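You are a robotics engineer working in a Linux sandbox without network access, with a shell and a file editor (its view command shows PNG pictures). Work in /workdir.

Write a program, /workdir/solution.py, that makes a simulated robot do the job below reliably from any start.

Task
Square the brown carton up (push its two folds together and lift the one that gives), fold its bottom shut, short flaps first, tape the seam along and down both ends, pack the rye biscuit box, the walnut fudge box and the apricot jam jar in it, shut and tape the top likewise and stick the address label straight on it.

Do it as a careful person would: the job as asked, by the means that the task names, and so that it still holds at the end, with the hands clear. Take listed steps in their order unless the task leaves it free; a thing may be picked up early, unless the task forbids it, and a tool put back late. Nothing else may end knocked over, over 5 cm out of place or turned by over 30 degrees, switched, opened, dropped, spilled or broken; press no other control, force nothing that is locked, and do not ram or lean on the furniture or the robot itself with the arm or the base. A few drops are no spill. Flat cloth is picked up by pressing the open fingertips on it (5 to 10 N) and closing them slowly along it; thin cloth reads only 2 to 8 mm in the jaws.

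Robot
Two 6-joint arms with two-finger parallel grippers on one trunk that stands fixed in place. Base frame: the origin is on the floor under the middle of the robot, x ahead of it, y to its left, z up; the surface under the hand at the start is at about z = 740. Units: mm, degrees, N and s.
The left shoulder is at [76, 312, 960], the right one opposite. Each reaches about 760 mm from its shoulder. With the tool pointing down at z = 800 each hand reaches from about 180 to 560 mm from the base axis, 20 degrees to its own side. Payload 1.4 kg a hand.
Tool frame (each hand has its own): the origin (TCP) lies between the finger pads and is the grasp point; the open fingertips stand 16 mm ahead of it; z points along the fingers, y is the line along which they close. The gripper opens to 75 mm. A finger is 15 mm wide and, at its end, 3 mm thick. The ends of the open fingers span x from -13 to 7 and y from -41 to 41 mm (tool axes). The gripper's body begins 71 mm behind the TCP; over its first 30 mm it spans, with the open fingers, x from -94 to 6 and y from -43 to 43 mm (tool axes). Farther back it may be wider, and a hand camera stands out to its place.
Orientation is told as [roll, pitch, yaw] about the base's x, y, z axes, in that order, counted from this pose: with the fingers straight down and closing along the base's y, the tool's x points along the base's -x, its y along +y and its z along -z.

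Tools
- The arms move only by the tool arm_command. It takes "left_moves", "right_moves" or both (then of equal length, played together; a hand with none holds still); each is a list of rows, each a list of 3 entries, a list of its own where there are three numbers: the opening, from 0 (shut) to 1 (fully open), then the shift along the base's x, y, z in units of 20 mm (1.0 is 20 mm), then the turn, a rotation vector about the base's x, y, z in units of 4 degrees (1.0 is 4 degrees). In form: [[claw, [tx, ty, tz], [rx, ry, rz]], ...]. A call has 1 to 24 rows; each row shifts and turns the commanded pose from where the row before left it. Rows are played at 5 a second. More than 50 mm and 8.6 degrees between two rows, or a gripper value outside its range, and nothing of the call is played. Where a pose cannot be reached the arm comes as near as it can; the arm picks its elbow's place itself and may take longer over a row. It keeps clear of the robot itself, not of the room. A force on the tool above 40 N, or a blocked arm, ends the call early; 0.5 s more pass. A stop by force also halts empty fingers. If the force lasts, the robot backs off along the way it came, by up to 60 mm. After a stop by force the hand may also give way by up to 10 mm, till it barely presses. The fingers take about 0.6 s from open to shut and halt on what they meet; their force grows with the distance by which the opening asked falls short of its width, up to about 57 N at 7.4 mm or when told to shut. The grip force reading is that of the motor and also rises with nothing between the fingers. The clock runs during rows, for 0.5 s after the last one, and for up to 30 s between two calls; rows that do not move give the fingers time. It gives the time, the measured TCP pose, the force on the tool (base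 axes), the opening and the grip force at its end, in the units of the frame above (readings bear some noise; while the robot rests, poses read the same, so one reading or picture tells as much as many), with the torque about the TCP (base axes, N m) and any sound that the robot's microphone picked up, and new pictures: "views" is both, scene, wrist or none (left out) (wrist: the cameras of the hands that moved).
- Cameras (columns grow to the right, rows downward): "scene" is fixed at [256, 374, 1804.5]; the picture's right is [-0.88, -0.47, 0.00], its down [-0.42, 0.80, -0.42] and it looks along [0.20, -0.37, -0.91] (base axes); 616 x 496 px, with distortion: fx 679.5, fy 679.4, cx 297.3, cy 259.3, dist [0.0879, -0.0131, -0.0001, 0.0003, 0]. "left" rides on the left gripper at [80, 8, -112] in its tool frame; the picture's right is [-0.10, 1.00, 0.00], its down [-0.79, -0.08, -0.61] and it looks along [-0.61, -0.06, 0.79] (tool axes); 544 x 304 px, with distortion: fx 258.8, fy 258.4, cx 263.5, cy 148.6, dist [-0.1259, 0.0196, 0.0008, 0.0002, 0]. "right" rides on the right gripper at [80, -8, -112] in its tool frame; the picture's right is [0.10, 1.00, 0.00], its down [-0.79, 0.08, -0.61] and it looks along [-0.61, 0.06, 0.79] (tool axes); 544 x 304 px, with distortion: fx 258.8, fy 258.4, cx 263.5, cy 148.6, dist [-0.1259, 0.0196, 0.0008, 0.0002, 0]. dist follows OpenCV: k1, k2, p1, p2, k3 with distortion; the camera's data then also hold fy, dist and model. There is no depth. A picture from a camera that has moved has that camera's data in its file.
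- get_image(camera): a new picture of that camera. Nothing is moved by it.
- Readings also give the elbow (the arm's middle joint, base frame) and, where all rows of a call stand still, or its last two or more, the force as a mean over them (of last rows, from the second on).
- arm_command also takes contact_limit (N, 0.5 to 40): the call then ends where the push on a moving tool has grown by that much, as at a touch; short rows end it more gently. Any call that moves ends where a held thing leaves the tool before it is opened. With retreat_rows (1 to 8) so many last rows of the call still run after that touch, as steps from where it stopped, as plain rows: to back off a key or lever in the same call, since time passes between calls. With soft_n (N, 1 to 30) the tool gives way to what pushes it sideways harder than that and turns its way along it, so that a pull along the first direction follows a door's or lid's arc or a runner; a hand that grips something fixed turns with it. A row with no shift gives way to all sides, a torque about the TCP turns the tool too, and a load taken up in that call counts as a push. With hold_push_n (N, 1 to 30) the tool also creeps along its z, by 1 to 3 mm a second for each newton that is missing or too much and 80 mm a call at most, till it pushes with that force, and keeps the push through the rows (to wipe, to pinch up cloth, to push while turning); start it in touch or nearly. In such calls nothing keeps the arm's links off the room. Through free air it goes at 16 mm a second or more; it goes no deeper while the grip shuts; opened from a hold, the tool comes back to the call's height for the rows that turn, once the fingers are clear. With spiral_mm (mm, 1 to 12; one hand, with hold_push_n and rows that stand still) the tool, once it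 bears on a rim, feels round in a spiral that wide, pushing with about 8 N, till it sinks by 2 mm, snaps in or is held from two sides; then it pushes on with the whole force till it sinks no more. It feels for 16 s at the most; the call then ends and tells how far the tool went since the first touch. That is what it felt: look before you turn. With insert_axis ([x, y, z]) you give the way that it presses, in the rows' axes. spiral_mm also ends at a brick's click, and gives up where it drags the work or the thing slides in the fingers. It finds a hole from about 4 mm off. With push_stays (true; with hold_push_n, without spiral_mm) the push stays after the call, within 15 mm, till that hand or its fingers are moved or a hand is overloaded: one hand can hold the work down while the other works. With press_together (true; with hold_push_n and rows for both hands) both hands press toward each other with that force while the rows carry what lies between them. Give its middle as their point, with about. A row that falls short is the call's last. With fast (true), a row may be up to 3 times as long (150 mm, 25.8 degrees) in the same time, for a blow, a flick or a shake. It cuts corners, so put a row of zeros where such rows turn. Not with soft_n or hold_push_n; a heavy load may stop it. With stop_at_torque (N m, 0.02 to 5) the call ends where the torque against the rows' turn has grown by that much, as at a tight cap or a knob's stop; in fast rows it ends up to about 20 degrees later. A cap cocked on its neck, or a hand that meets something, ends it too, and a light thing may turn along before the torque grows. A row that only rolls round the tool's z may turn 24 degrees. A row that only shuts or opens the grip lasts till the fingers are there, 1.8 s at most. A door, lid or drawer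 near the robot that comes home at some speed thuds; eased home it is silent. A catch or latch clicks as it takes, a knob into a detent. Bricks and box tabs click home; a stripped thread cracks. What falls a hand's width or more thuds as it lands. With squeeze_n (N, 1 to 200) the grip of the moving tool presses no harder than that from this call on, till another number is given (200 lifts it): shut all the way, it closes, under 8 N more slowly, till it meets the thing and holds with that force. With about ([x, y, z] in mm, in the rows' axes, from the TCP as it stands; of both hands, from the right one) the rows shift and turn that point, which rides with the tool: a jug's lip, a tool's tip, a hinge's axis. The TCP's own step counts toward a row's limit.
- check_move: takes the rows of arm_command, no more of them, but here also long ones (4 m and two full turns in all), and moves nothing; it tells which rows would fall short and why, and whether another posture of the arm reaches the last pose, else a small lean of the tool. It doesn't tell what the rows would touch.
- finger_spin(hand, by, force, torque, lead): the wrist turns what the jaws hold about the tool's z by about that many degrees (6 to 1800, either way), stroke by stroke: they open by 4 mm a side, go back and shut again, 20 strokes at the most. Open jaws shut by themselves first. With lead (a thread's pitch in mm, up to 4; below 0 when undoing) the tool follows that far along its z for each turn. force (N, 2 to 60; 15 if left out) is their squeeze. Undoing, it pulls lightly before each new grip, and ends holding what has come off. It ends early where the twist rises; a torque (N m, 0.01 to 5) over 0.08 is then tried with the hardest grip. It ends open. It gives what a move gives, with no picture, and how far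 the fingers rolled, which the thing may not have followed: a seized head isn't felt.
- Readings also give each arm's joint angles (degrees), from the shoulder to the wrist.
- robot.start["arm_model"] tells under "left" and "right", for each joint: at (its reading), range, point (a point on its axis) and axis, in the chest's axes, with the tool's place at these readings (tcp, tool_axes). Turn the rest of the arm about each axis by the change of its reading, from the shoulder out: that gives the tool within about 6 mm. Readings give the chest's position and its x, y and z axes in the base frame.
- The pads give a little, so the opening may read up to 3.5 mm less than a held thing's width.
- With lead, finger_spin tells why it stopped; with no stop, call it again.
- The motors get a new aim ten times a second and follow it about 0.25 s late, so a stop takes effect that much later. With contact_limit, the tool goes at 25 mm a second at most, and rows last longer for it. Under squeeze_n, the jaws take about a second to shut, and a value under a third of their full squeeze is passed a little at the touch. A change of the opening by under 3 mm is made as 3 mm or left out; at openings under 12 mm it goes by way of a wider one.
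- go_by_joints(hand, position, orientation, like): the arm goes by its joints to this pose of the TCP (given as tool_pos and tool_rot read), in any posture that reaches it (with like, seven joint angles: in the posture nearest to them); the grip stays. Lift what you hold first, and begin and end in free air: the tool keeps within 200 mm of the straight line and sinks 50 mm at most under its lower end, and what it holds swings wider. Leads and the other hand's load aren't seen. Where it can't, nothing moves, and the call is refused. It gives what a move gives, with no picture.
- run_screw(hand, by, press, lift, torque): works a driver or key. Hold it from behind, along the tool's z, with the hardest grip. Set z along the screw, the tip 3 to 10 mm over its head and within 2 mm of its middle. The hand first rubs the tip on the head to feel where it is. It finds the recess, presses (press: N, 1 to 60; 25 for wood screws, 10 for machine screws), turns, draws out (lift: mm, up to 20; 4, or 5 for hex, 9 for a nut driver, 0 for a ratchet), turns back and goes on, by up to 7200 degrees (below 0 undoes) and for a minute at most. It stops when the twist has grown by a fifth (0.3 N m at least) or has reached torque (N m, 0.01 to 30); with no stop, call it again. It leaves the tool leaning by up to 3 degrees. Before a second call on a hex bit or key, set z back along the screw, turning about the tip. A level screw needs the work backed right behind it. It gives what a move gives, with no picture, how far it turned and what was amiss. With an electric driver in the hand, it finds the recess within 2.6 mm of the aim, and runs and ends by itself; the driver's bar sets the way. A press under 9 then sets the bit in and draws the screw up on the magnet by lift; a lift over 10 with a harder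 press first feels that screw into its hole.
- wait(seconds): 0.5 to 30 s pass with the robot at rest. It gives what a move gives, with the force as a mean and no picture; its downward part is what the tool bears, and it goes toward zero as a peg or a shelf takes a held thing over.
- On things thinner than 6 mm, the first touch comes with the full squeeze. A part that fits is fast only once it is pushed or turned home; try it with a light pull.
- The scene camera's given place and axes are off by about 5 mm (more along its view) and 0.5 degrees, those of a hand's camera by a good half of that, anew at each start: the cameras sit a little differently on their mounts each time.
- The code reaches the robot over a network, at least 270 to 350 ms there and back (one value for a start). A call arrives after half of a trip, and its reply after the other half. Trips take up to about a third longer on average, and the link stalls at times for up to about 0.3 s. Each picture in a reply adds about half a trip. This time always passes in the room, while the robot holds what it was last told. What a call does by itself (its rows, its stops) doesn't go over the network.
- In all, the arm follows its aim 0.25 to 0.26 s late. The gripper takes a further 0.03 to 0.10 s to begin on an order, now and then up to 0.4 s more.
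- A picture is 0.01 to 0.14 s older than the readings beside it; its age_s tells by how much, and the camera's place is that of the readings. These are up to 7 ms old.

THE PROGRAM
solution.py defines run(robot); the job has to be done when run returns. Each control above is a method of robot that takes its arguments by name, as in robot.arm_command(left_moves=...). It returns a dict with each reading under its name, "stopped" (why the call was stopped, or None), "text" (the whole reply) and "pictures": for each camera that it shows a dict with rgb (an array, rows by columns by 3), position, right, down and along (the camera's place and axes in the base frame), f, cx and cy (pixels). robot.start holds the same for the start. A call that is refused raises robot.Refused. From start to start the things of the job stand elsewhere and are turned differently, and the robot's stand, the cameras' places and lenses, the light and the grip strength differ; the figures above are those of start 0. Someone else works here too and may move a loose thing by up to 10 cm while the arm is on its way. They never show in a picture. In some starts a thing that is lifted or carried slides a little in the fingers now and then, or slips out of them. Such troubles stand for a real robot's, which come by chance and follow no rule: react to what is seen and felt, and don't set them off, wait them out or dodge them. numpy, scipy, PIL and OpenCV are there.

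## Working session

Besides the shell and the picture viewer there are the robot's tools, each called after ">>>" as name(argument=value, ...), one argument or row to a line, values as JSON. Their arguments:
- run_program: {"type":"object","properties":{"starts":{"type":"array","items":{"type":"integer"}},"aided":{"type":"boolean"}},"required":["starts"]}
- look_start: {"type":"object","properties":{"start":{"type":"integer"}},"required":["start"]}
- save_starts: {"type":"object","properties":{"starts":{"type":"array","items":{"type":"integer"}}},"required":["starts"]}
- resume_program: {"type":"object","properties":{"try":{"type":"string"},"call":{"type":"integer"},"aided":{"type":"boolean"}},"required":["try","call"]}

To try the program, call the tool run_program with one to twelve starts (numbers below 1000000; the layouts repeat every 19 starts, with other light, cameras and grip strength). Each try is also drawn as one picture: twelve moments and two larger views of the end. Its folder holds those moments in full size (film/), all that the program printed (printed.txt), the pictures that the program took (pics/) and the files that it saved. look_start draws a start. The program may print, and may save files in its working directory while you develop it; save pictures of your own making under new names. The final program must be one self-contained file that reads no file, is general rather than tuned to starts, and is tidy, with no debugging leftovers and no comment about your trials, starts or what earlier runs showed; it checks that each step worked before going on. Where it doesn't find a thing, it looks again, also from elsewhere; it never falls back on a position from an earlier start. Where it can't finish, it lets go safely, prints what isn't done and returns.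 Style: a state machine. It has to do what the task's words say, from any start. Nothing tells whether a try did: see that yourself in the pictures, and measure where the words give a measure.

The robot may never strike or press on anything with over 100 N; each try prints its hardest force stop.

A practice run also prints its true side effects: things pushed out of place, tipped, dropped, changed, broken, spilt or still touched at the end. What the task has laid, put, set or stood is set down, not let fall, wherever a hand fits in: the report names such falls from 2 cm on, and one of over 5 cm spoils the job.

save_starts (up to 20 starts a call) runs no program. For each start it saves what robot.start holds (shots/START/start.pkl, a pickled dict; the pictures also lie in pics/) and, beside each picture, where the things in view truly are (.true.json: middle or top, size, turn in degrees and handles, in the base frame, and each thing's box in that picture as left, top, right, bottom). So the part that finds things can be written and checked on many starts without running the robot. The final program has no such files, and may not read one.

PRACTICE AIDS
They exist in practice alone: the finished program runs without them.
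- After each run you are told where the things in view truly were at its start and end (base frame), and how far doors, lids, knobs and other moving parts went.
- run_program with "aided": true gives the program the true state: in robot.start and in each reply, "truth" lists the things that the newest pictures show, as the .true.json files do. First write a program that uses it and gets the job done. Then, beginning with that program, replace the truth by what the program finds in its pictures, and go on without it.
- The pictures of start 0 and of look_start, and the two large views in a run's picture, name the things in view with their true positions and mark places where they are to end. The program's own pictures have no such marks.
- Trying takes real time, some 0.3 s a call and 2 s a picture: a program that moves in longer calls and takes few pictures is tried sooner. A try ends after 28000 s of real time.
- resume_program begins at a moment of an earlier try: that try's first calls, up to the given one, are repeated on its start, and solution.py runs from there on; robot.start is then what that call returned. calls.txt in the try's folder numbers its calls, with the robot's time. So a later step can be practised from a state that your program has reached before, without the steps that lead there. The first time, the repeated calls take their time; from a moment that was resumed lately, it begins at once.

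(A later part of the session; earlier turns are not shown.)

```bash
cd /workdir; cat dev/harness.py
```

```text
"""development only: runs src/* with truth logging, a watchdog and saved states"""
import sys,os,signal,pickle,time,types,json,traceback,glob,numpy as np
np.set_printoptions(precision=1,suppress=True,linewidth=220)
FILES=('a_arms.py','b_eyes.py','c_poses.py','d_job.py')
def load(folder=None):
    m=types.ModuleType('prog'); sys.modules['prog']=m
    src=''.join(open('/workdir/src/'+f).read() for f in FILES); f=os.path.abspath('prog.py') if folder else '/workdir/v/prog.py'; open(f,'w').write(src)
    exec(compile(src,f,'exec'),m.__dict__); return m
def I(v): return '('+','.join('-' if np.isnan(x) else str(int(round(x))) for x in v)+')'
class Spy:
    def __init__(s,r): s.r=r; s.start=r.start; s.Refused=r.Refused; s.n=0; s.T={}; s.fresh=set(); s.last=r.start; s.log=[]; s.take(r.start)
    def take(s,x):
        if 'left_tool_pos' in x: s.last=x
        if x.get('truth'):
            for t in x['truth']: s.T[t['name'].replace('brown carton ','')]=t
            s.fresh={t['name'].replace('brown carton ','') for t in x['truth']}
        return x
    def __getattr__(s,k):
        f=getattr(s.r,k)
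        def g(**kw):
            if s.n>3000: raise SystemExit
            x=f(**kw); s.n+=1
            odd=[l for l in x['text'].split('\n') if l and not l.startswith(('time_s','left_','right_','chest','stops so far')) and 'joints allow' not in l and not l.startswith('heard: rip') and 'as much as was asked' not in l]
            if k!='get_image' and odd and odd!=['heard: snap']: print(f'   [{s.n}]',[l[:90] for l in odd])
            return s.take(x)
        return g
def watchdog(t):
    def boom(*a): traceback.print_stack(a[1]); print('WATCHDOG'); sys.stdout.flush(); os._exit(1)
    try: signal.signal(signal.SIGVTALRM,boom); signal.setitimer(signal.ITIMER_VIRTUAL,t)
    except Exception as e: print('no watchdog',e)
NAMES={'flat carton':'brown carton','gun':'red tape gun','feeder':'label feeder'}
def true_state(P,T,fresh,name):
    """what the world's state of that name should be"""
    nan=np.nan; now=lambda k:T[k]['now'] if k in fresh else nan
    if name in P.RIM:
        F=[f'{x} {name} flap' for x in (('left','right','back','front') if name=='bottom' else ('right','left','back','front'))]
        ang=[T[k]['now'] for k in ('left wall','right wall') if k in fresh]+[180-T[k]['now'] for k in ('back wall',) if k in fresh]
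        if 'brown carton' not in fresh: return np.full(8,nan)
        c=T['brown carton']; sk=(ang[0]-90 if ang else 0)*(1 if name=='bottom' else -1); seam=(c['yaw']+180)%360 if name=='bottom' else c['yaw']%360
        m=np.array(c['centre'])+P.seam_axes(seam)@[P.sin(sk),P.cos(sk),0]*76
        return np.array([*m[:2],seam,sk if ang else nan,*map(now,F)])
    if name=='label':
        if 'address label' not in fresh: return np.full(5,nan)
        L=T['address label']; az=L['yaw']+90; return np.r_[L['centre']+P.heading(az,L['tilt'])*52.5,az,L['tilt']]
    k='brown carton' if 'carton' in name else NAMES.get(name,name)
    if k not in T: return np.full(5 if name=='lying carton' else 3,nan)
    o=[*T[k]['centre'][:2],T[k]['yaw']]
    return np.array(o+[now('right wall'),now('back bottom flap')] if name=='lying carton' else o)
def key(x): return '%.1f_%.0f_%.0f'%(x['time_s'],x['left_tool_pos'][0],x['right_tool_pos'][1])
class Dev:
    """a job with the truth printed beside what it believes"""
    def __init__(s,robot,resume=None,cpu=1500,spy=(),loud=False):
        s.loud=loud
        watchdog(cpu); s.P=P=load('.'); s.r=r=Spy(robot); s.t0=time.time(); s.views=[]
        if robot.start['time_s']>0:
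            num=lambda f:np.array([float(v) for v in f.split('_')[-3:]]); me=num(key(robot.start))
            hits=[f for f in sorted(glob.glob('/workdir/runs/*/state_*_*_*.pkl')) if (np.abs(num(f[:-4])-me)<(1.2,2.1,2.1)).all()]
            if not hits:
                for f in sorted(glob.glob('/workdir/runs/110*/state_*.pkl')):
                    if key(pickle.load(open(f,'rb'))['job'].arms.reply)==key(robot.start): hits=[f]; break
            hits.sort(key=lambda f:(f.split('/')[-2],os.path.getmtime(f)))
            d=pickle.load(open(hits[-1],'rb')); s.j=j=d['job']; r.n=d['n']; r.T=d['T']; j.arms.robot=r
            new=P.Job(types.SimpleNamespace(start=dict(robot.start,pictures={'scene':s.pack(j.scene)[1]})))
            if 'todo' not in vars(j): j.todo=list(P.TASKS)[(0 if 'bottom' not in j.world.slots else 1 if j.end=='bottom' else 2+len(j.packed)):]
            for old,fresh in ((j,new),(j.arms,new.arms),(j.world,new.world)):
                for k,v in vars(fresh).items(): vars(old).setdefault(k,v)
        else: s.j=j=P.Job(r)
        look,shoot,observe=P.Job.look,P.World.shoot,P.World.observe; s.seen=[]
        def looked(j,name,spread,views,*a,**k):
            s.seen=[]; before=j.world[name]; ok=look(j,name,spread,views,*a,**k); t=true_state(P,r.T,s.fresh,name); e=j.world[name]-t
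            if len(t)==3: e[2]=P.wrap(e[2],180)*(name!=P.JAR)
            line=f' [{r.n}] look {name[:7]} {"ok" if ok else "NO"} true{I(t)} err{I(e)} '+' '.join(s.seen[:6]); log.write(line+'\n')
            if not ok or s.loud or np.nanmax(np.r_[0,np.abs(e[:2])])>20: print(line)
            s.fresh=set(); s.views.append((r.n,name,spread,before,j.world[name],t,[s.pack(v) for v in views])); return ok
        s.shots=[]
        def shot(w,c): v=shoot(w,c); s.fresh|=r.fresh; s.shots=s.shots[-5:]+[v]; return v
        def observed(w,v,names,trial=False,**k):
            o=observe(w,v,names,trial,**k)
            if not trial: s.seen.append(v.camera[0]+'%d/%d'%o[names[0]])
            return o
        play=P.Arms.play; log=open('log.txt','w')
        def played(a,tracks,**k):
            try: return play(a,tracks,**k)
            finally:
                M,o=(j.rim().axes,j.rim().middle) if j.end in j.world.things else (np.eye(3),0)
                log.write(f'{r.n} {j.state[:9]} t{a.reply["time_s"]:.0f}'+''.join(f' |{h[0]} {I((a.pose(h).p-o)@M)} e{I((a.pose(h).p-a.goal(h).p)@M)} F{I(a.force(h)@M)} g{a.gap(h):.0f}' for h in tracks)+' '+' '.join(l[7:] for l in a.reply['text'].split('\n') if l.startswith('heard')).replace('rip, ','')+(s.peek() if j.state in spy else '')+'\n'); log.flush()
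        P.Arms.play=played
        shows=P.Job.shows
        def showed(j,name,*a): o=shows(j,name,*a); log.write(f'  shows {name} {o:.2f}\n'); return o
        P.Job.shows=showed
        lar=P.Job.look_at_roller
        def rolled(j): s.seen=[]; w=j.world; b=(w.mean.copy(),w.cov.copy(),dict(w.slots),list(w.things),w.fixed,j.end,tuple(j.arms.pose('right'))); o=lar(j); pickle.dump((b,[s.pack(v) for v in s.shots[-2:]],s.peek()),open(f'roller_{r.n}.pkl','wb')); log.write(f' [{r.n}] slip {I(o)} {s.peek()}\n'); return o
        P.Job.look_at_roller=rolled
        share=P.View.share
        def shared(v,stuff,pts):
            o=share(v,stuff,pts)
            if len(o)<20: log.write(f' [{r.n}] share {stuff} {np.round(o*100,1)}\n'); s.views.append((r.n,'share',stuff,pts,(v.eye,v.R),None,[s.pack(v)]))
            return o
        P.View.share=shared
        s.fresh=set(); P.Job.look,P.World.shoot,P.World.observe=looked,shot,observed
    @staticmethod
    def pack(v): return (v.camera,dict(position=v.told.p,right=v.told.R[:,0],down=v.told.R[:,1],along=v.told.R[:,2],f=v.K[0,0],fy=v.K[1,1],cx=v.K[0,2],cy=v.K[1,2],dist=v.dist,rgb=v.rgb),{h:tuple(x) for h,x in v.readings.items()})
    def peek(s):
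        j,P,r=s.j,s.P,s.r; r.get_image(camera='scene'); o=' ##'; T=r.T; A=j.arms
        if j.end not in j.world.things: return ''
        t=true_state(P,T,r.fresh,j.end); k=j.rim()
        if not np.isnan(t[0]): s.rim=P.Rim(j.end,*t[:3]); o+=' box'+I(np.r_[(s.rim.middle-k.middle)@k.axes[:,:2],t[2]-k.seam,t[3:]])
        k=getattr(s,'rim',k)
        if j.state=='turn_over' and 'inside' in r.fresh: c=np.array(T['brown carton']['centre']); u=(T['inside']['top']-c)@k.axes; o=f' ## swing {P.atan2(u[0],-u[2]):.0f} side {u[1]:.0f} at{I((c-k.middle*(1,1,0))@k.axes)}'
        if j.state=='pack': o=' ##'+''.join(f' {n[0]}'+I(np.r_[(T[n]['centre']-k.middle*(1,1,0)-(0,0,740))@k.axes,P.wrap(T[n]['yaw']-k.seam,180)]) for n in P.GOODS if n in r.fresh)
        if 'label' in j.state and 'address label' in r.fresh: L=T['address label']; o+=' label'+I(np.r_[(L['centre']-k.middle)@k.axes,P.wrap(L['yaw']+90-k.seam,180),L['tilt'],np.array(L['foot_top_z'])-848])
        elif A.load['right'] and 'red tape gun' in r.fresh:
            g=T['red tape gun']; h=A.pose('right'); g0=P.gun_grip(np.zeros(3),np.eye(3)); Rg=h.R@g0.R.T; mine=h.p-Rg@g0.p; c=np.array(g['centre'])
            Rg=P.turn(np.degrees(np.cross(P.unit(Rg@[-94,-17,0]),P.unit(g['handles'][0]-c))))@Rg; ro=c+Rg@P.ROLLER
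            o+=' roller'+I((ro-k.middle)@k.axes)+' off'+I((ro-mine)@Rg)+' ax'+I(np.degrees(P.held_gun(h)[1][:,2]@k.axes)[::2])
        return o
    def keep(s):
        a=s.j.arms; reply=a.reply; a.robot=None; a.reply={k:v for k,v in reply.items() if k not in('pictures','truth')}
        try: pickle.dump(dict(job=s.j,n=s.r.n,T=s.r.T),open(f'state_{s.r.n}_{key(s.r.last)}.pkl','wb'))
        finally: a.robot=s.r; a.reply=reply
    def tell(s,tag='',name=None):
        """the true state from a new scene picture"""
        j=s.j; P=s.P; r=s.r; r.get_image(camera='scene'); name=name or [k for k in j.world.things if k in P.RIM or 'carton' in k][0]
        o=f' [{r.n}] {tag} true{I(true_state(P,r.T,r.fresh,name))}'
        if name in P.RIM:
            k=j.rim(); o+=''.join(f' {h[0]}{I((j.arms.pose(h).p-k.middle)@k.axes)}F{I(j.arms.force(h)@k.axes)}' for h in P.HANDS)
        print(o)
    def run(s,until=(),most=60,troubles=6):
        j=s.j; P=s.P; s.troubles=0
        try:
            for _ in range(most):
                if j.state=='done' or j.state in until or (j.state,j.end) in until: break
                st=j.state; j.step(); s.keep()
                if j.state=='recover':
                    print('  TROUBLE',s.r.n,s.peek()); s.troubles+=1
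                    if s.troubles>troubles: break
                if st=='tape': print('  taped',j.taped)
                if st=='survey': print(' survey',*[k[:2]+I(j.world[k]-true_state(P,s.r.T,(),k))[:-1].rsplit(',',1)[0]+')' for k in j.world.things])
                print(f'{s.r.n} {j.state};',end=' ')
        except P.Trouble as e: print('TROUBLE',j.state,repr(e)[:200],traceback.extract_tb(e.__traceback__)[-3:][0].line[:70]); s.tell()
        finally: print('todo',j.todo,f'{time.time()-s.t0:.0f}s cpu {time.process_time():.0f}'); pickle.dump(s.views,open('views.pkl','wb'))
```

```bash
cd /workdir; grep -n "def scooping" -A14 runs/110_start7/prog.py; grep -n "way = scooping" -A12 runs/110_start7/prog.py; cat runs/129_start38/printed.txt | cut -c1-400; grep -n "stand_up" runs/129_start38/log.txt | cut -c1-200
```

```text
1083:def scooping(hinge, azimuth, angle):
1084-    """The way on which the right hand's lower finger gets under a level flap."""
1085-    pinch = flap_pinch(hinge, azimuth, angle, .85)
1086-    lower = pinch.R[:, 2] * 16 - heading(azimuth, angle - 90) * pinch.grip * OPENING / 2
1087-    return [pinch._replace(p=hinge - heading(azimuth) * out + Z * z - lower)
1088-            for out, z in ((92, 35), (92, -14), (66, -24))] + [pinch]
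1089-
1090-
1091-def crease(angle, reach):
1092-    """The force that holds a flap at that angle."""
1093-    return np.interp(angle, (0, 12, 100), (0, 340, 420)) / reach
1094-
1095-
1096-class Rim:
1097-    """The upright carton's upper end: s runs along the seam to the near end, o to the left, z up from the hinges."""
1670:        way = scooping(hinge, azimuth, dip)
1671-        self.travel('right', way[0])
1672-        arms.move(right=way[1:], step=10)
1673-        arms.move(right=[way[-1]._replace(grip=grip) for grip in (.5, .25, 0, 0, 0)])
1674-        if not 1 < arms.gap('right') < 8:
1675-            raise Trouble('the flap is not in the fingers')
1676-        lifted = flap_pinch(hinge + heading(azimuth) * 10 + Z * 25, azimuth, dip)
1677-        arms.move(right=[lifted, rim.tipped(55, last, 12)], step=15, swing=4, learn=.7)
1678-        world.forget('lying carton')
1679-        arms.move(right=[rim.tipped(tilt, last, lift) for tilt, lift in (
1680-            (55, 4), (65, 3), (75, 2), (85, -1), (90, -7))], step=8, learn=0)
1681-        arms.jaws('right', .6)
1682-        arms.shift('right', -arms.goal('right').R[:, 2] * 55, step=15)
 survey fl(11,1) fe(13,1) gu(13,1) wa(10,0) ry(10,1) ap(8,1)
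36 make_room; 36 square; 66 overbend; 78 stand_up;    [84] ['stopped in row 8 (right hand): the held thing left the tool; the commanded pose is now the']
stand_up: stopped in row 8 (right hand): the held thing left the tool; the commanded pose is now the measured one
  TROUBLE 84 
85 recover; 88 find_carton; 94 stand_up; 104 place_carton;  [110] look bottom NO true(405,-84,146,-4,0,0,3,0) err(49,59,4,3,0,0,1,0) s32/207 r34/205 l3/251
place_carton: the carton is not to be seen
  TROUBLE 110  ## box(13,-75,-4,-4,0,0,3,0)
111 recover; 117 place_carton; 129 place_carton; 134 turn_gun; 148 spread; 153 fold_short; 177 fold_long;  [180] look bottom ok true(424,-51,141,2,99,100,-8,-10) err(20,13,9,-7,-6,-1,1,0) s43/148 l57/166
202 fetch_gun; 214 tape;   taped True
256 put_gun_down; 264 check_seam; 270 turn_over; 285 place_carton; 297 place_carton; 302 spread; 307 pack; pack: the rye biscuit box is not in the carton
  TROUBLE 324  ## box(12,-7,-3,3,-1,-2,-10,-11)
325 recover; 328 pack;  [331] look rye bis NO true(416,31,148) err(58,152,-75) l0/64 s0/20
 [334] look rye bis NO true(416,31,148) err(58,152,-75) l0/58 s0/23
 [337] look rye bis NO true(416,31,148) err(58,152,-75) l0/78 s0/25
pack: the rye biscuit box is not to be seen
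  TROUBLE 337  ## box(12,-7,-3,3,-1,-2,-10,-)
338 recover; 341 pack;  [344] look rye bis NO true(416,31,148) err(58,152,-75) l0/64 s0/20
 [347] look rye bis NO true(416,31,148) err(58,152,-75) l0/58 s0/23
 [350] look rye bis NO true(416,31,148) err(58,152,-75) l0/78 s0/25
pack: the rye biscuit box is not to be seen
  TROUBLE 350  ## box(12,-7,-3,3,-1,-2,-10,-)
todo ['pack the rye biscuit box', 'pack the walnut fudge box', 'pack the apricot jam jar', 'fold and tape the top', 'put the tape gun back', 'stick the label on'] 513s cpu 36
55:79 stand_up t216 |r (376,-120,964) e(0,-1,-1) F(3,2,2) g75 
57:82 stand_up t222 |r (337,-41,964) e(0,-1,0) F(1,2,2) g64 
58:83 stand_up t224 |r (365,-43,906) e(1,-2,1) F(-2,-3,1) g64 
59:84 stand_up t227 |r (371,-43,913) e(0,0,0) F(0,0,0) g18 
70:95 stand_up t256 |r (371,-103,963) e(0,0,-2) F(2,2,1) g75 
72:98 stand_up t261 |r (339,-37,965) e(0,1,0) F(0,-3,0) g64 
73:99 stand_up t264 |r (364,-42,906) e(-2,-1,1) F(-2,-2,1) g64 
74:100 stand_up t273 |r (388,-46,936) e(5,-3,8) F(0,1,2) g4 
75:101 stand_up t278 |r (419,-87,1039) e(1,2,2) F(-3,-1,-2) g3 
76:102 stand_up t284 |r (481,22,978) e(-2,-3,17) F(-10,-14,20) g3 
77:103 stand_up t286 |r (482,24,962) e(-1,-1,0) F(-3,-2,-1) g45 
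78:104 stand_up t287 |r (473,-1,997) e(-1,-9,-16) F(1,2,-14) g45 
```

```bash
cd /workdir; for k in 40 42 43 47 50; do echo == $k; grep -E "stand_up|look lying|look botto" runs/129_start$k/log.txt | cut -c1-150 | head -24; done
```

```text
== 40
 [65] look lying c ok true(384,145,-87,29,0) err(-5,1,0,3,0) s150/204 l0/122 r48/76
78 stand_up t211 |r (285,-36,960) e(0,-1,-3) F(0,4,0) g75 
 [80] look lying c ok true(390,31,-88,92,0) err(-3,3,1,-1,-1) s64/110 r122/288
81 stand_up t216 |r (250,29,962) e(-1,-1,-2) F(1,-2,1) g64 
82 stand_up t218 |r (278,31,906) e(-1,-1,-1) F(0,0,1) g64 
83 stand_up t221 |r (283,31,905) e(0,0,0) F(0,0,0) g24 
 [93] look lying c ok true(395,31,-87,92,-1) err(-3,2,0,-1,0) s84/225 l40/153 r18/111 s84/225 s84/224 l34/151
 [93] look lying c ok true(395,31,-87,-,-) err(-3,1,0,-,-) s91/155 l105/151 r92/167
 [93] look lying c ok true(395,31,-87,-,-) err(-3,1,0,-,-) s93/155 l100/151 r88/167
94 stand_up t252 |r (290,-29,962) e(-1,-1,-1) F(1,2,2) g75 
 [96] look lying c ok true(395,31,-87,92,-1) err(-2,3,0,0,0) s45/68 r117/280
97 stand_up t257 |r (256,28,965) e(-1,0,1) F(0,-2,1) g64 
98 stand_up t259 |r (285,29,906) e(1,-1,1) F(0,-4,1) g64 
99 stand_up t262 |r (288,28,905) e(0,0,0) F(1,1,-1) g24 
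 [113] look lying c ok true(400,31,-87,92,-1) err(-3,2,0,-14,-4) s76/225 l32/157 r17/104 s74/225 s75/225 l33/157
 [113] look lying c ok true(400,31,-87,-,-) err(-3,1,0,-,-) s91/155 l97/151 r99/168
 [113] look lying c ok true(400,31,-87,-,-) err(-3,1,0,-,-) s92/155 l97/148 r89/169
114 stand_up t300 |r (295,-28,962) e(-1,1,0) F(1,3,2) g75 
 [116] look lying c ok true(400,31,-87,92,-1) err(-2,3,1,0,0) s44/67 r110/273
117 stand_up t305 |r (261,28,965) e(-1,1,1) F(0,-4,0) g64 
118 stand_up t308 |r (289,28,907) e(0,-1,2) F(0,-1,1) g64 
119 stand_up t312 |r (313,28,939) e(0,0,0) F(0,1,1) g5 
 [133] look lying c ok true(406,34,-89,90,-13) err(-3,1,1,0,0) s117/158 l101/147 r96/182
 [133] look lying c ok true(406,34,-89,-,-) err(-3,0,1,-,-) s116/157 l102/147 r95/180
== 42
 [106] look lying c ok true(368,168,-94,49,0) err(12,-5,-2,0,0) s145/229 l0/31 r77/142
118 stand_up t309 |r (255,3,962) e(1,1,2) F(1,1,1) g75 
 [120] look lying c ok true(359,56,-94,92,0) err(9,-8,-1,0,1) s71/114 r135/274
121 stand_up t313 |r (238,65,963) e(0,2,1) F(0,-4,0) g64 
122 stand_up t315 |r (263,60,907) e(-1,0,4) F(0,0,1) g64 
123 stand_up t317 |r (264,60,909) e(0,0,0) F(-1,-1,-1) g26 
 [133] look lying c ok true(364,56,-94,92,-1) err(10,-8,-1,0,0) s106/186 l93/147 r106/176
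 [133] look lying c ok true(364,56,-94,-,-) err(10,-8,-1,-,-) s108/189 l93/148 r108/176
134 stand_up t347 |r (258,7,960) e(-2,0,0) F(1,4,1) g75 
 [136] look lying c ok true(364,56,-94,92,-1) err(10,-5,-2,0,0) s24/40 r125/272
137 stand_up t351 |r (238,68,964) e(-2,0,0) F(0,0,0) g64 
138 stand_up t354 |r (266,66,907) e(-1,1,1) F(0,2,1) g64 
139 stand_up t356 |r (273,63,915) e(0,0,0) F(0,3,0) g17 
 [153] look lying c ok true(367,59,-95,90,-1) err(10,-8,-1,0,0) s115/212 l90/139 r116/186
 [153] look lying c ok true(367,59,-95,-,-) err(10,-9,-1,-,-) s108/191 l89/139 r114/186
154 stand_up t396 |r (262,10,959) e(-1,0,-1) F(1,4,1) g74 
 [156] look lying c ok true(367,59,-95,90,-1) err(11,-7,-1,0,2) s23/38 r115/260
157 stand_up t400 |r (241,66,964) e(-2,0,-1) F(0,-4,-1) g64 
158 stand_up t402 |r (270,65,907) e(0,2,1) F(0,-5,-1) g64 
159 stand_up t404 |r (274,63,906) e(0,0,0) F(-1,0,1) g22 
 [173] look lying c ok true(374,59,-94,90,-1) err(9,-8,-1,0,0) s122/212 l82/139 r101/181
 [173] look lying c ok true(374,59,-94,-,-) err(9,-8,-1,-,-) s118/200 l88/140 r101/181
174 stand_up t444 |r (268,8,958) e(-1,0,-2) F(1,2,1) g75 
 [176] look lying c ok true(374,59,-94,90,-1) err(10,-6,-2,1,0) s23/36 r121/266
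== 43
 [76] look lying c ok true(348,97,-90,30,0) err(-6,9,2,1,0) s164/233 l25/83 r62/95
89 stand_up t254 |r (244,-101,963) e(1,1,0) F(1,1,0) g75 
 [91] look lying c ok true(349,-44,-92,92,0) err(-1,9,2,0,1) s98/128 r148/290
92 stand_up t259 |r (218,-33,963) e(1,1,0) F(1,-3,0) g64 
93 stand_up t261 |r (243,-34,906) e(0,0,3) F(-1,1,0) g64 
94 stand_up t266 |r (273,-35,949) e(0,0,0) F(0,-1,0) g3 
 [104] look lying c ok true(365,-42,-93,90,-17) err(-3,7,2,1,3) s94/189 l99/174 r56/107
 [104] look lying c ok true(365,-42,-93,-,-) err(-2,7,2,-,-) s102/177 l106/181 r62/107
105 stand_up t295 |r (262,-97,961) e(-4,1,-4) F(0,-1,0) g75 
 [107] look lying c ok true(365,-42,-93,90,-17) err(-3,11,2,0,-1) s83/105 r121/282
108 stand_up t300 |r (227,-29,957) e(-5,0,-5) F(0,-3,-1) g64 
109 stand_up t303 |r (258,-29,906) e(-4,0,-3) F(0,0,1) g64 
110 stand_up t304 |r (258,-30,909) e(0,0,0) F(0,-1,2) g27 
 [124] look lying c ok true(366,-42,-93,89,-14) err(-2,7,2,1,-1) s91/177 l104/175 r52/101
 [124] look lying c ok true(366,-42,-93,-,-) err(-2,7,2,-,-) s114/180 l103/175 r53/101
125 stand_up t341 |r (262,-92,966) e(-1,0,1) F(3,3,1) g75 
 [127] look lying c ok true(366,-42,-93,89,-14) err(-2,9,1,1,-1) s76/98 r143/321
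128 stand_up t347 |r (232,-27,963) e(-1,2,0) F(0,-2,-1) g64 
129 stand_up t349 |r (260,-32,905) e(0,-1,2) F(-1,0,0) g64 
130 stand_up t352 |r (271,-34,928) e(0,0,0) F(-1,0,0) g12 
 [144] look lying c ok true(365,-41,-94,88,-17) err(0,31,2,-8,0) s99/241 l69/174 r44/90
 [144] look lying c ok true(365,-41,-94,-,-) err(-2,6,2,-,-) s109/177 l102/179 r53/98
145 stand_up t389 |r (266,-96,964) e(0,0,-1) F(3,2,1) g75 
 [147] look lying c ok true(365,-41,-94,88,-17) err(-2,10,2,1,0) s72/107 r136/277
== 47
 [74] look lying c ok true(464,192,-96,27,0) err(6,-9,-1,3,0) s168/305 l0/79 r60/93
87 stand_up t246 |r (340,26,959) e(0,1,-1) F(1,2,2) g75 
 [89] look lying c ok true(454,80,-94,92,0) err(5,-10,-1,0,2) s57/115 r127/265
90 stand_up t251 |r (323,85,964) e(-1,0,0) F(2,3,0) g64 
91 stand_up t253 |r (352,82,908) e(1,-1,2) F(-1,-2,0) g64 
92 stand_up t256 |r (355,81,905) e(0,0,0) F(-1,0,1) g24 
 [102] look lying c ok true(457,80,-94,92,-1) err(5,-10,-2,0,1) s131/193 l98/193 r102/151
 [102] look lying c ok true(457,80,-94,-,-) err(5,-9,-2,-,-) s131/191 l94/197 r96/152
103 stand_up t286 |r (390,-43,971) e(1,1,0) F(3,2,1) g75 
 [105] look lying c ok true(457,80,-94,92,-1) err(4,-9,-2,0,0) s78/106 r100/142
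106 stand_up t292 |r (312,60,1052) e(0,0,0) F(-1,-5,-3) g64 
107 stand_up t293 |r (312,60,1052) e(0,0,0) F(-1,-3,-1) g64 
110 stand_up t297 |r (313,61,1052) e(0,0,0) F(-1,-3,-2) g0 
 [124] look lying c ok true(457,80,-94,92,-1) err(5,-10,-2,0,0) s134/190 l98/208 r102/152
 [124] look lying c ok true(457,80,-94,-,-) err(5,-10,-2,-,-) s132/190 l101/208 r100/150
125 stand_up t334 |r (391,-48,969) e(2,-4,-2) F(-2,0,-1) g75 
 [127] look lying c ok true(457,80,-94,92,-1) err(4,-9,-2,0,0) s78/107 r98/141
129 stand_up t345 |r (300,73,967) e(0,0,0) F(0,-4,0) g64 
130 stand_up t348 |r (366,91,904) e(0,-1,0) F(0,4,1) g64 
131 stand_up t358 |r (384,88,932) e(2,-2,5) F(-2,-3,-1) g4 
132 stand_up t363 |r (410,-45,1033) e(0,1,-3) F(-2,-1,-2) g3 
133 stand_up t369 |r (459,33,980) e(0,0,0) F(-9,-15,11) g3 
134 stand_up t371 |r (452,27,966) e(-7,-6,-14) F(-8,-13,-1) g44 
135 stand_up t372 |r (446,13,982) e(0,0,0) F(-8,-14,-12) g44 
== 50
 [76] look lying c ok true(467,148,-91,29,0) err(-11,3,0,0,0) s94/140 l32/103 r50/100
89 stand_up t250 |r (352,-24,961) e(2,0,-1) F(2,2,1) g75 
 [91] look lying c ok true(467,37,-92,92,0) err(-8,1,0,0,-3) s132/196 r127/281
92 stand_up t255 |r (326,44,964) e(2,-1,0) F(-1,-3,0) g64 
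93 stand_up t258 |r (350,43,906) e(2,-2,1) F(-1,-2,1) g64 
94 stand_up t260 |r (363,41,925) e(0,0,0) F(-1,0,0) g12 
 [104] look lying c NO true(458,38,-94,90,-11) err(-7,95,0,-29,1) s74/144 l14/166 r32/119 s73/144 s73/144 l14/166
 [104] look lying c ok true(458,38,-94,-,-) err(-9,1,0,-,-) s152/223 l109/169 r105/181
105 stand_up t291 |r (367,-45,964) e(0,-2,-2) F(-1,-1,-2) g74 
 [107] look lying c ok true(458,38,-94,90,-11) err(-9,2,0,-1,-1) s116/180 r117/219
108 stand_up t297 |r (275,60,1034) e(0,0,0) F(-2,-2,-2) g64 
109 stand_up t302 |r (349,43,893) e(1,0,1) F(-2,-4,1) g64 
110 stand_up t304 |r (359,40,905) e(0,0,0) F(-1,-2,0) g24 
 [124] look lying c ok true(458,38,-94,88,-11) err(-9,1,0,-1,1) s148/223 l108/159 r93/178
 [124] look lying c ok true(458,38,-94,-,-) err(-9,1,0,-,-) s148/223 l109/159 r95/178
125 stand_up t342 |r (350,-29,959) e(-2,0,-5) F(2,2,2) g75 
 [127] look lying c ok true(458,38,-94,88,-11) err(-8,2,0,-1,-1) s127/195 r108/243
128 stand_up t348 |r (312,47,960) e(-3,2,-4) F(0,-4,-1) g64 
129 stand_up t350 |r (342,42,907) e(-1,-1,-2) F(0,-2,0) g64 
130 stand_up t352 |r (349,41,915) e(0,0,0) F(0,1,-1) g16 
 [144] look lying c NO true(463,39,-95,87,-11) err(30,141,-1,-80,14) s66/201 l1/104 r15/119 s65/199 s66/201 l1/105
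 [144] look lying c ok true(463,39,-95,-,-) err(-9,0,0,-,-) s146/222 l109/161 r105/183
 [144] look lying c ok true(463,39,-95,-,-) err(-9,0,0,-,-) s149/222 l111/161 r104/182
145 stand_up t393 |r (370,-42,965) e(0,-1,-1) F(-1,0,-1) g75 
```

```bash
cd /workdir; grep -E "^30[7-9]|^31[0-9]|^32[0-5]| \[3[0-2]" runs/129_start38/log.txt | cut -c1-190; echo; grep -E "^(9[5-9]|1[0-9][0-9]|20[0-2]) | \[1[0-9][0-9]" runs/129_start38/log.txt | cut -c1-170; cat dev/y1.py
```

```text
 [302] look top ok true(425,-16,151,3,0,1,1,2) err(11,4,0,-1,-1,0,1,1) s48/148 r77/151 l125/234
307 spread t730 |l (14,58,113) e(1,3,-7) F(1,0,-3) g0 |r (13,-57,117) e(2,4,-1) F(0,0,-1) g0 
308 pack t735 |r (-96,-521,109) e(1,4,2) F(2,1,-2) g74 
309 pack t739 |l (79,215,53) e(2,3,-3) F(5,-3,-1) g74 
 [311] look rye bis ok true(462,183,-107) err(15,1,1) l31/64 s4/21
312 pack t743 |l (69,234,-5) e(2,1,-5) F(-3,2,-1) g74 
 [314] look rye bis ok true(462,183,-107) err(12,0,0) l36/36 s3/11
315 pack t746 |l (68,234,-32) e(1,3,-2) F(1,0,2) g74 
316 pack t748 |l (68,232,-80) e(1,3,-3) F(-1,1,0) g74 
317 pack t751 |l (69,233,-81) e(1,4,-4) F(0,0,1) g54 
318 pack t753 |l (69,232,5) e(2,3,-7) F(-3,1,-2) g54 
319 pack t758 |l (-5,5,133) e(0,5,-4) F(5,1,-2) g54 
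320 pack t763 |l (-14,31,-25) e(2,1,-1) F(3,1,2) g54 
321 pack t765 |l (-15,32,-66) e(2,1,0) F(-1,-1,3) g54 
322 pack t767 |l (-14,33,-68) e(3,1,-2) F(-4,-1,4) g64 
323 pack t771 |l (-4,0,132) e(1,2,-6) F(-6,-2,2) g64 
 [324] share blue [0.]

95 stand_up t256 |r (371,-103,963) e(0,0,-2) F(2,2,1) g75 
98 stand_up t261 |r (339,-37,965) e(0,1,0) F(0,-3,0) g64 
99 stand_up t264 |r (364,-42,906) e(-2,-1,1) F(-2,-2,1) g64 
100 stand_up t273 |r (388,-46,936) e(5,-3,8) F(0,1,2) g4 
101 stand_up t278 |r (419,-87,1039) e(1,2,2) F(-3,-1,-2) g3 
102 stand_up t284 |r (481,22,978) e(-2,-3,17) F(-10,-14,20) g3 
103 stand_up t286 |r (482,24,962) e(-1,-1,0) F(-3,-2,-1) g45 
104 stand_up t287 |r (473,-1,997) e(-1,-9,-16) F(1,2,-14) g45 
106 place_car t296 |r (-42,-148,111) e(4,5,28) F(3,-2,12) g74 
108 place_car t300 |l (121,121,100) e(1,1,-4) F(-2,1,1) g75 
 [110] look bottom NO true(405,-84,146,-4,0,0,3,0) err(49,59,4,3,0,0,1,0) s32/207 r34/205 l3/251
112 recover t305 |l (121,121,97) e(0,0,-2) F(-1,1,2) g75 
113 recover t306 |l (135,156,124) e(-1,1,-4) F(1,-2,-1) g75 
114 recover t308 |l (135,156,124) e(0,1,-3) F(-2,3,2) g75 
115 recover t309 |r (-42,-147,114) e(1,1,2) F(-2,0,0) g75 
116 recover t311 |r (-67,-184,123) e(0,1,-1) F(0,1,-1) g75 
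117 recover t313 |r (-67,-185,124) e(0,1,0) F(-3,0,1) g75 
118 place_car t315 |r (-45,-153,85) e(1,0,2) F(3,-1,2) g75 
120 place_car t318 |l (121,122,101) e(1,3,-3) F(1,0,1) g75 
 [122] look bottom ok true(430,-47,146,-4,0,0,3,0) err(11,4,0,-1,-1,0,2,1) s72/193 r83/157 l122/247
123 place_car t323 |l (40,68,114) e(1,0,-5) F(1,1,-1) g45 
124 place_car t325 |l (5,72,65) e(1,0,-4) F(3,0,-1) g45 
125 place_car t327 |l (3,72,64) e(0,0,-3) F(4,-1,1) g3 
126 place_car t329 |l (8,98,64) e(-1,0,-3) F(-5,-1,3) g3 
127 place_car t330 |l (9,98,65) e(-2,0,-3) F(-6,0,4) g3 
128 place_car t331 |l (11,99,63) e(0,1,-4) F(-3,-1,1) g38 
129 place_car t333 |l (44,98,118) e(0,2,-4) F(0,1,-2) g38 
130 place_car t334 |r (-45,-154,84) e(1,0,1) F(2,0,1) g75 
132 place_car t339 |l (121,121,100) e(1,1,-4) F(3,-3,-2) g75 
 [134] look bottom ok true(442,-30,150,-4,0,0,1,0) err(12,3,0,0,-2,1,2,0) s68/186 r81/161 l129/272
135 turn_gun t346 |r (-232,-369,3) e(1,1,-1) F(-2,1,0) g75 
 [137] look gun ok true(463,-523,8) err(12,0,1) r34/87 s0/0
138 turn_gun t350 |r (-213,-485,-80) e(1,-1,-1) F(2,-1,-1) g53 
139 turn_gun t352 |r (-214,-485,-111) e(0,-2,3) F(0,-1,1) g53 
142 turn_gun t355 |r (-214,-483,-155) e(0,0,1) F(0,1,2) g53 
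143 turn_gun t356 |r (-214,-483,-155) e(0,0,1) F(0,0,1) g53 
144 turn_gun t359 |r (-214,-484,-155) e(-1,0,0) F(0,0,0) g22 
145 turn_gun t361 |r (-240,-530,-137) e(1,-1,0) F(-1,1,-3) g22 
146 turn_gun t363 |r (-241,-528,-152) e(0,0,1) F(1,0,-1) g22 
147 turn_gun t364 |r (-241,-527,-152) e(0,1,1) F(1,0,1) g53 
148 turn_gun t367 |r (-240,-527,-76) e(1,0,-1) F(1,1,-1) g53 
149 spread t370 |l (7,46,114) e(2,0,-3) F(6,0,-2) g0 
150 spread t375 |r (20,-46,120) e(0,1,0) F(2,-3,-3) g0 
151 spread t377 |l (5,46,69) e(1,0,-4) F(-5,0,1) g0 |r (22,-47,71) e(1,1,-2) F(-2,2,0) g0 
153 spread t384 |l (5,59,118) e(0,1,-2) F(5,1,-3) g0 |r (20,-58,122) e(-1,1,0) F(1,-2,-2) g0 
154 fold_shor t389 |r (-46,-152,82) e(0,1,-1) F(4,0,0) g75 
156 fold_shor t392 |l (121,121,100) e(1,1,-4) F(1,-1,1) g75 
 [158] look bottom ok true(442,-33,150,-4,0,0,-9,-10) err(12,2,0,0,-2,1,0,1) s124/274 r94/167 l159/293
159 fold_shor t398 |l (145,6,48) e(0,1,-5) F(-2,-1,-1) g0 
160 fold_shor t404 |r (-91,-9,72) e(0,0,3) F(0,0,1) g75 
161 fold_shor t405 |l (125,4,52) e(2,1,-6) F(2,0,0) g0 |r (-70,-7,66) e(0,1,-1) F(-4,4,1) g75 
162 fold_shor t407 |l (105,3,50) e(5,4,-12) F(6,1,1) g0 |r (-58,-6,68) e(-17,4,0) F(-3,-2,-2) g75 
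163 fold_shor t409 |l (85,2,52) e(11,4,-16) F(8,0,-2) g0 |r (-65,-5,68) e(-18,5,-2) F(-7,2,-1) g75 
164 fold_shor t411 |l (63,-1,41) e(7,2,-6) F(6,-1,3) g0 |r (-69,-6,69) e(-16,3,-2) F(-2,-1,-3) g75 
165 fold_shor t413 |l (45,-6,8) e(-9,2,5) F(2,1,2) g0 |r (-73,-7,71) e(-8,2,-1) F(-5,3,2) g75 
166 fold_shor t418 |l (136,-1,-28) e(1,2,-4) F(0,0,3) g0 
167 fold_shor t419 |r (-95,-8,80) e(0,1,0) F(4,-2,-2) g75 
168 fold_shor t421 |l (125,-2,-24) e(1,2,-3) F(3,1,1) g0 |r (-88,-8,73) e(0,1,-2) F(-4,2,1) g38 
169 fold_shor t423 |l (121,-3,-24) e(6,3,-13) F(5,-1,1) g0 |r (-68,-3,77) e(-17,7,3) F(-1,-3,0) g38 
170 fold_shor t425 |l (121,-3,-23) e(5,3,-12) F(2,-1,0) g0 |r (-54,-1,67) e(-18,10,4) F(-5,-1,2) g38 
171 fold_shor t427 |l (122,-4,-23) e(3,2,-8) F(1,0,-1) g0 |r (-37,-6,49) e(-10,11,5) F(1,-3,2) g38 
172 fold_shor t429 |l (117,4,-9) e(1,3,-5) F(1,0,-2) g0 |r (-34,-24,14) e(-2,9,5) F(-1,2,4) g38 
173 fold_shor t433 |l (81,10,45) e(-1,1,-2) F(3,2,-1) g0 |r (-33,-23,12) e(-3,7,4) F(1,-3,3) g38 
174 fold_shor t436 |l (69,3,0) e(-14,0,11) F(1,0,4) g0 
175 fold_shor t438 |r (-5,-29,21) e(-3,4,-1) F(-4,3,2) g75 
176 fold_shor t440 |r (1,-34,8) e(-6,11,3) F(-7,3,6) g74 
177 fold_shor t443 |l (70,9,46) e(-1,2,-4) F(1,-1,-2) g0 
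178 fold_long t445 |l (138,88,70) e(-1,2,-5) F(-2,0,2) g45 
 [180] look bottom ok true(424,-51,141,2,99,100,-8,-10) err(20,13,9,-7,-6,-1,1,0) s43/148 l57/166
181 fold_long t449 |l (84,83,52) e(1,1,-5) F(2,0,-1) g45 
182 fold_long t451 |l (84,78,52) e(1,-5,-5) F(4,-1,0) g3 
183 fold_long t453 |l (81,52,49) e(-1,-5,-3) F(3,0,3) g3 
184 fold_long t456 |l (80,36,36) e(-2,-4,-1) F(4,1,3) g3 
185 fold_long t458 |l (80,50,46) e(-3,-5,-1) F(0,-2,0) g3 
186 fold_long t460 |l (81,55,45) e(-2,0,-1) F(-2,-1,-1) g23 
187 fold_long t464 |l (47,92,71) e(0,1,-2) F(4,-1,-2) g0 
188 fold_long t469 |l (49,28,15) e(-5,-7,13) F(2,3,12) g0 
189 fold_long t471 |l (52,28,8) e(-21,-22,34) F(2,3,24) g0 
190 fold_long t475 |r (52,-132,49) e(-1,2,-2) F(-1,2,0) g0 
191 fold_long t477 |r (55,-108,50) e(3,-2,-5) F(1,-4,0) g0 
192 fold_long t479 |r (57,-83,57) e(4,-1,-3) F(0,-6,2) g0 
193 fold_long t481 |r (51,-56,54) e(16,-8,-7) F(4,-8,2) g0 
194 fold_long t483 |r (19,-28,38) e(14,-1,3) F(4,-4,2) g0 
195 fold_long t485 |r (2,-20,22) e(12,2,5) F(5,-2,3) g0 
196 fold_long t487 |r (5,-21,18) e(7,15,18) F(-1,-2,20) g0 
197 fold_long t492 |l (134,50,91) e(-1,0,-4) F(-2,-1,2) g60 
 [199] look bottom ok true(432,-54,147,-3,90,90,88,90) err(15,1,1,0,0,0,-39,0) s31/60 l90/201
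200 fold_long t496 |l (86,21,69) e(1,1,-2) F(2,0,0) g60 
201 fold_long t501 |l (101,4,11) e(-20,-1,21) F(8,3,30) g60 
202 fold_long t503 |r (-2,-25,89) e(-1,2,-3) F(-1,1,-2) g0 
import sys; sys.path.insert(0,'/workdir/dev')
from harness import *; from fake import Fake
import cv2
P=load(); globals().update({k:v for k,v in P.__dict__.items() if not k.startswith('__')})
N={'flat carton':'brown carton','gun':'red tape gun','feeder':'label feeder',RYE:RYE,FUDGE:FUDGE,JAR:JAR}
def views(n,run='088'):
    V,T=pickle.load(open(f'/workdir/runs/{run}_start{n}/views.pkl','rb'))
    return [View(c,p,{h:Pose(*x) for h,x in r.items()}) for c,p,r in V],T
def err(W,T,k):
    if k not in W.things: return 'none'
    if N[k] not in T: return W[k]
    e=W[k]-vec(*T[N[k]]['centre'][:2],T[N[k]]['yaw']); e[2]=wrap(e[2],180)*(k!=JAR); return e
if __name__=='__main__':
    rows=[]
    for n in (1,7,14,15,17):
        Vs,T=views(n); v=Vs[0]; W=World(Arms(Fake(n))); W.aim(v); print(n,v.white,v.eye)
        ims=[v.rgb]+[np.repeat((v.like(s)*255).astype(np.uint8)[...,None],3,2) for s in ('card','yellow','jar','white')]
        rows.append(np.hstack([cv2.resize(i,(370,298),interpolation=cv2.INTER_AREA) for i in ims]))
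    cv2.imwrite('/workdir/v/a.png',np.vstack(rows)[...,::-1])
def draw(W,v,names,at=None,w=60,size=300):
    W.aim(v); B=[b for k in names for b in MODELS[k](*W[k])]; v.hidden+=W.blocks(*names); own,pl,n,outer=v.outline(B)
    uv=v.project(points_on(B,own,pl)) if len(own) else np.zeros((0,2)); c=v.project(np.mean([b.mid for b in B],0) if at is None else at); k=size/2/w
    im=cv2.warpAffine(v.rgb,np.array([[k,0,size/2-k*c[0]],[0,k,size/2-k*c[1]]]),(size,size),flags=cv2.INTER_CUBIC)
    for p in uv: cv2.circle(im,tuple(int(x) for x in np.rint((p-c)*k+size/2)),1,(0,255,0),-1)
    return im
def save(ims,cols=4):
    ims=ims+[ims[0]*0]*(-len(ims)%cols); cv2.imwrite('/workdir/v/a.png',np.vstack([np.hstack(ims[i:i+cols]) for i in range(0,len(ims),cols)])[...,::-1])
def laid(n,job=False):
    D=pickle.load(open('/workdir/dev/lay.pkl','rb'))[n]; j=Job(Fake(n)); W=j.world
    for k in N: W.put(k,D[k],(1,1,1))
    W.fixed=standing(LEAFLET)(*D['leaflet']); j.leaflet=D['leaflet']; return j
```

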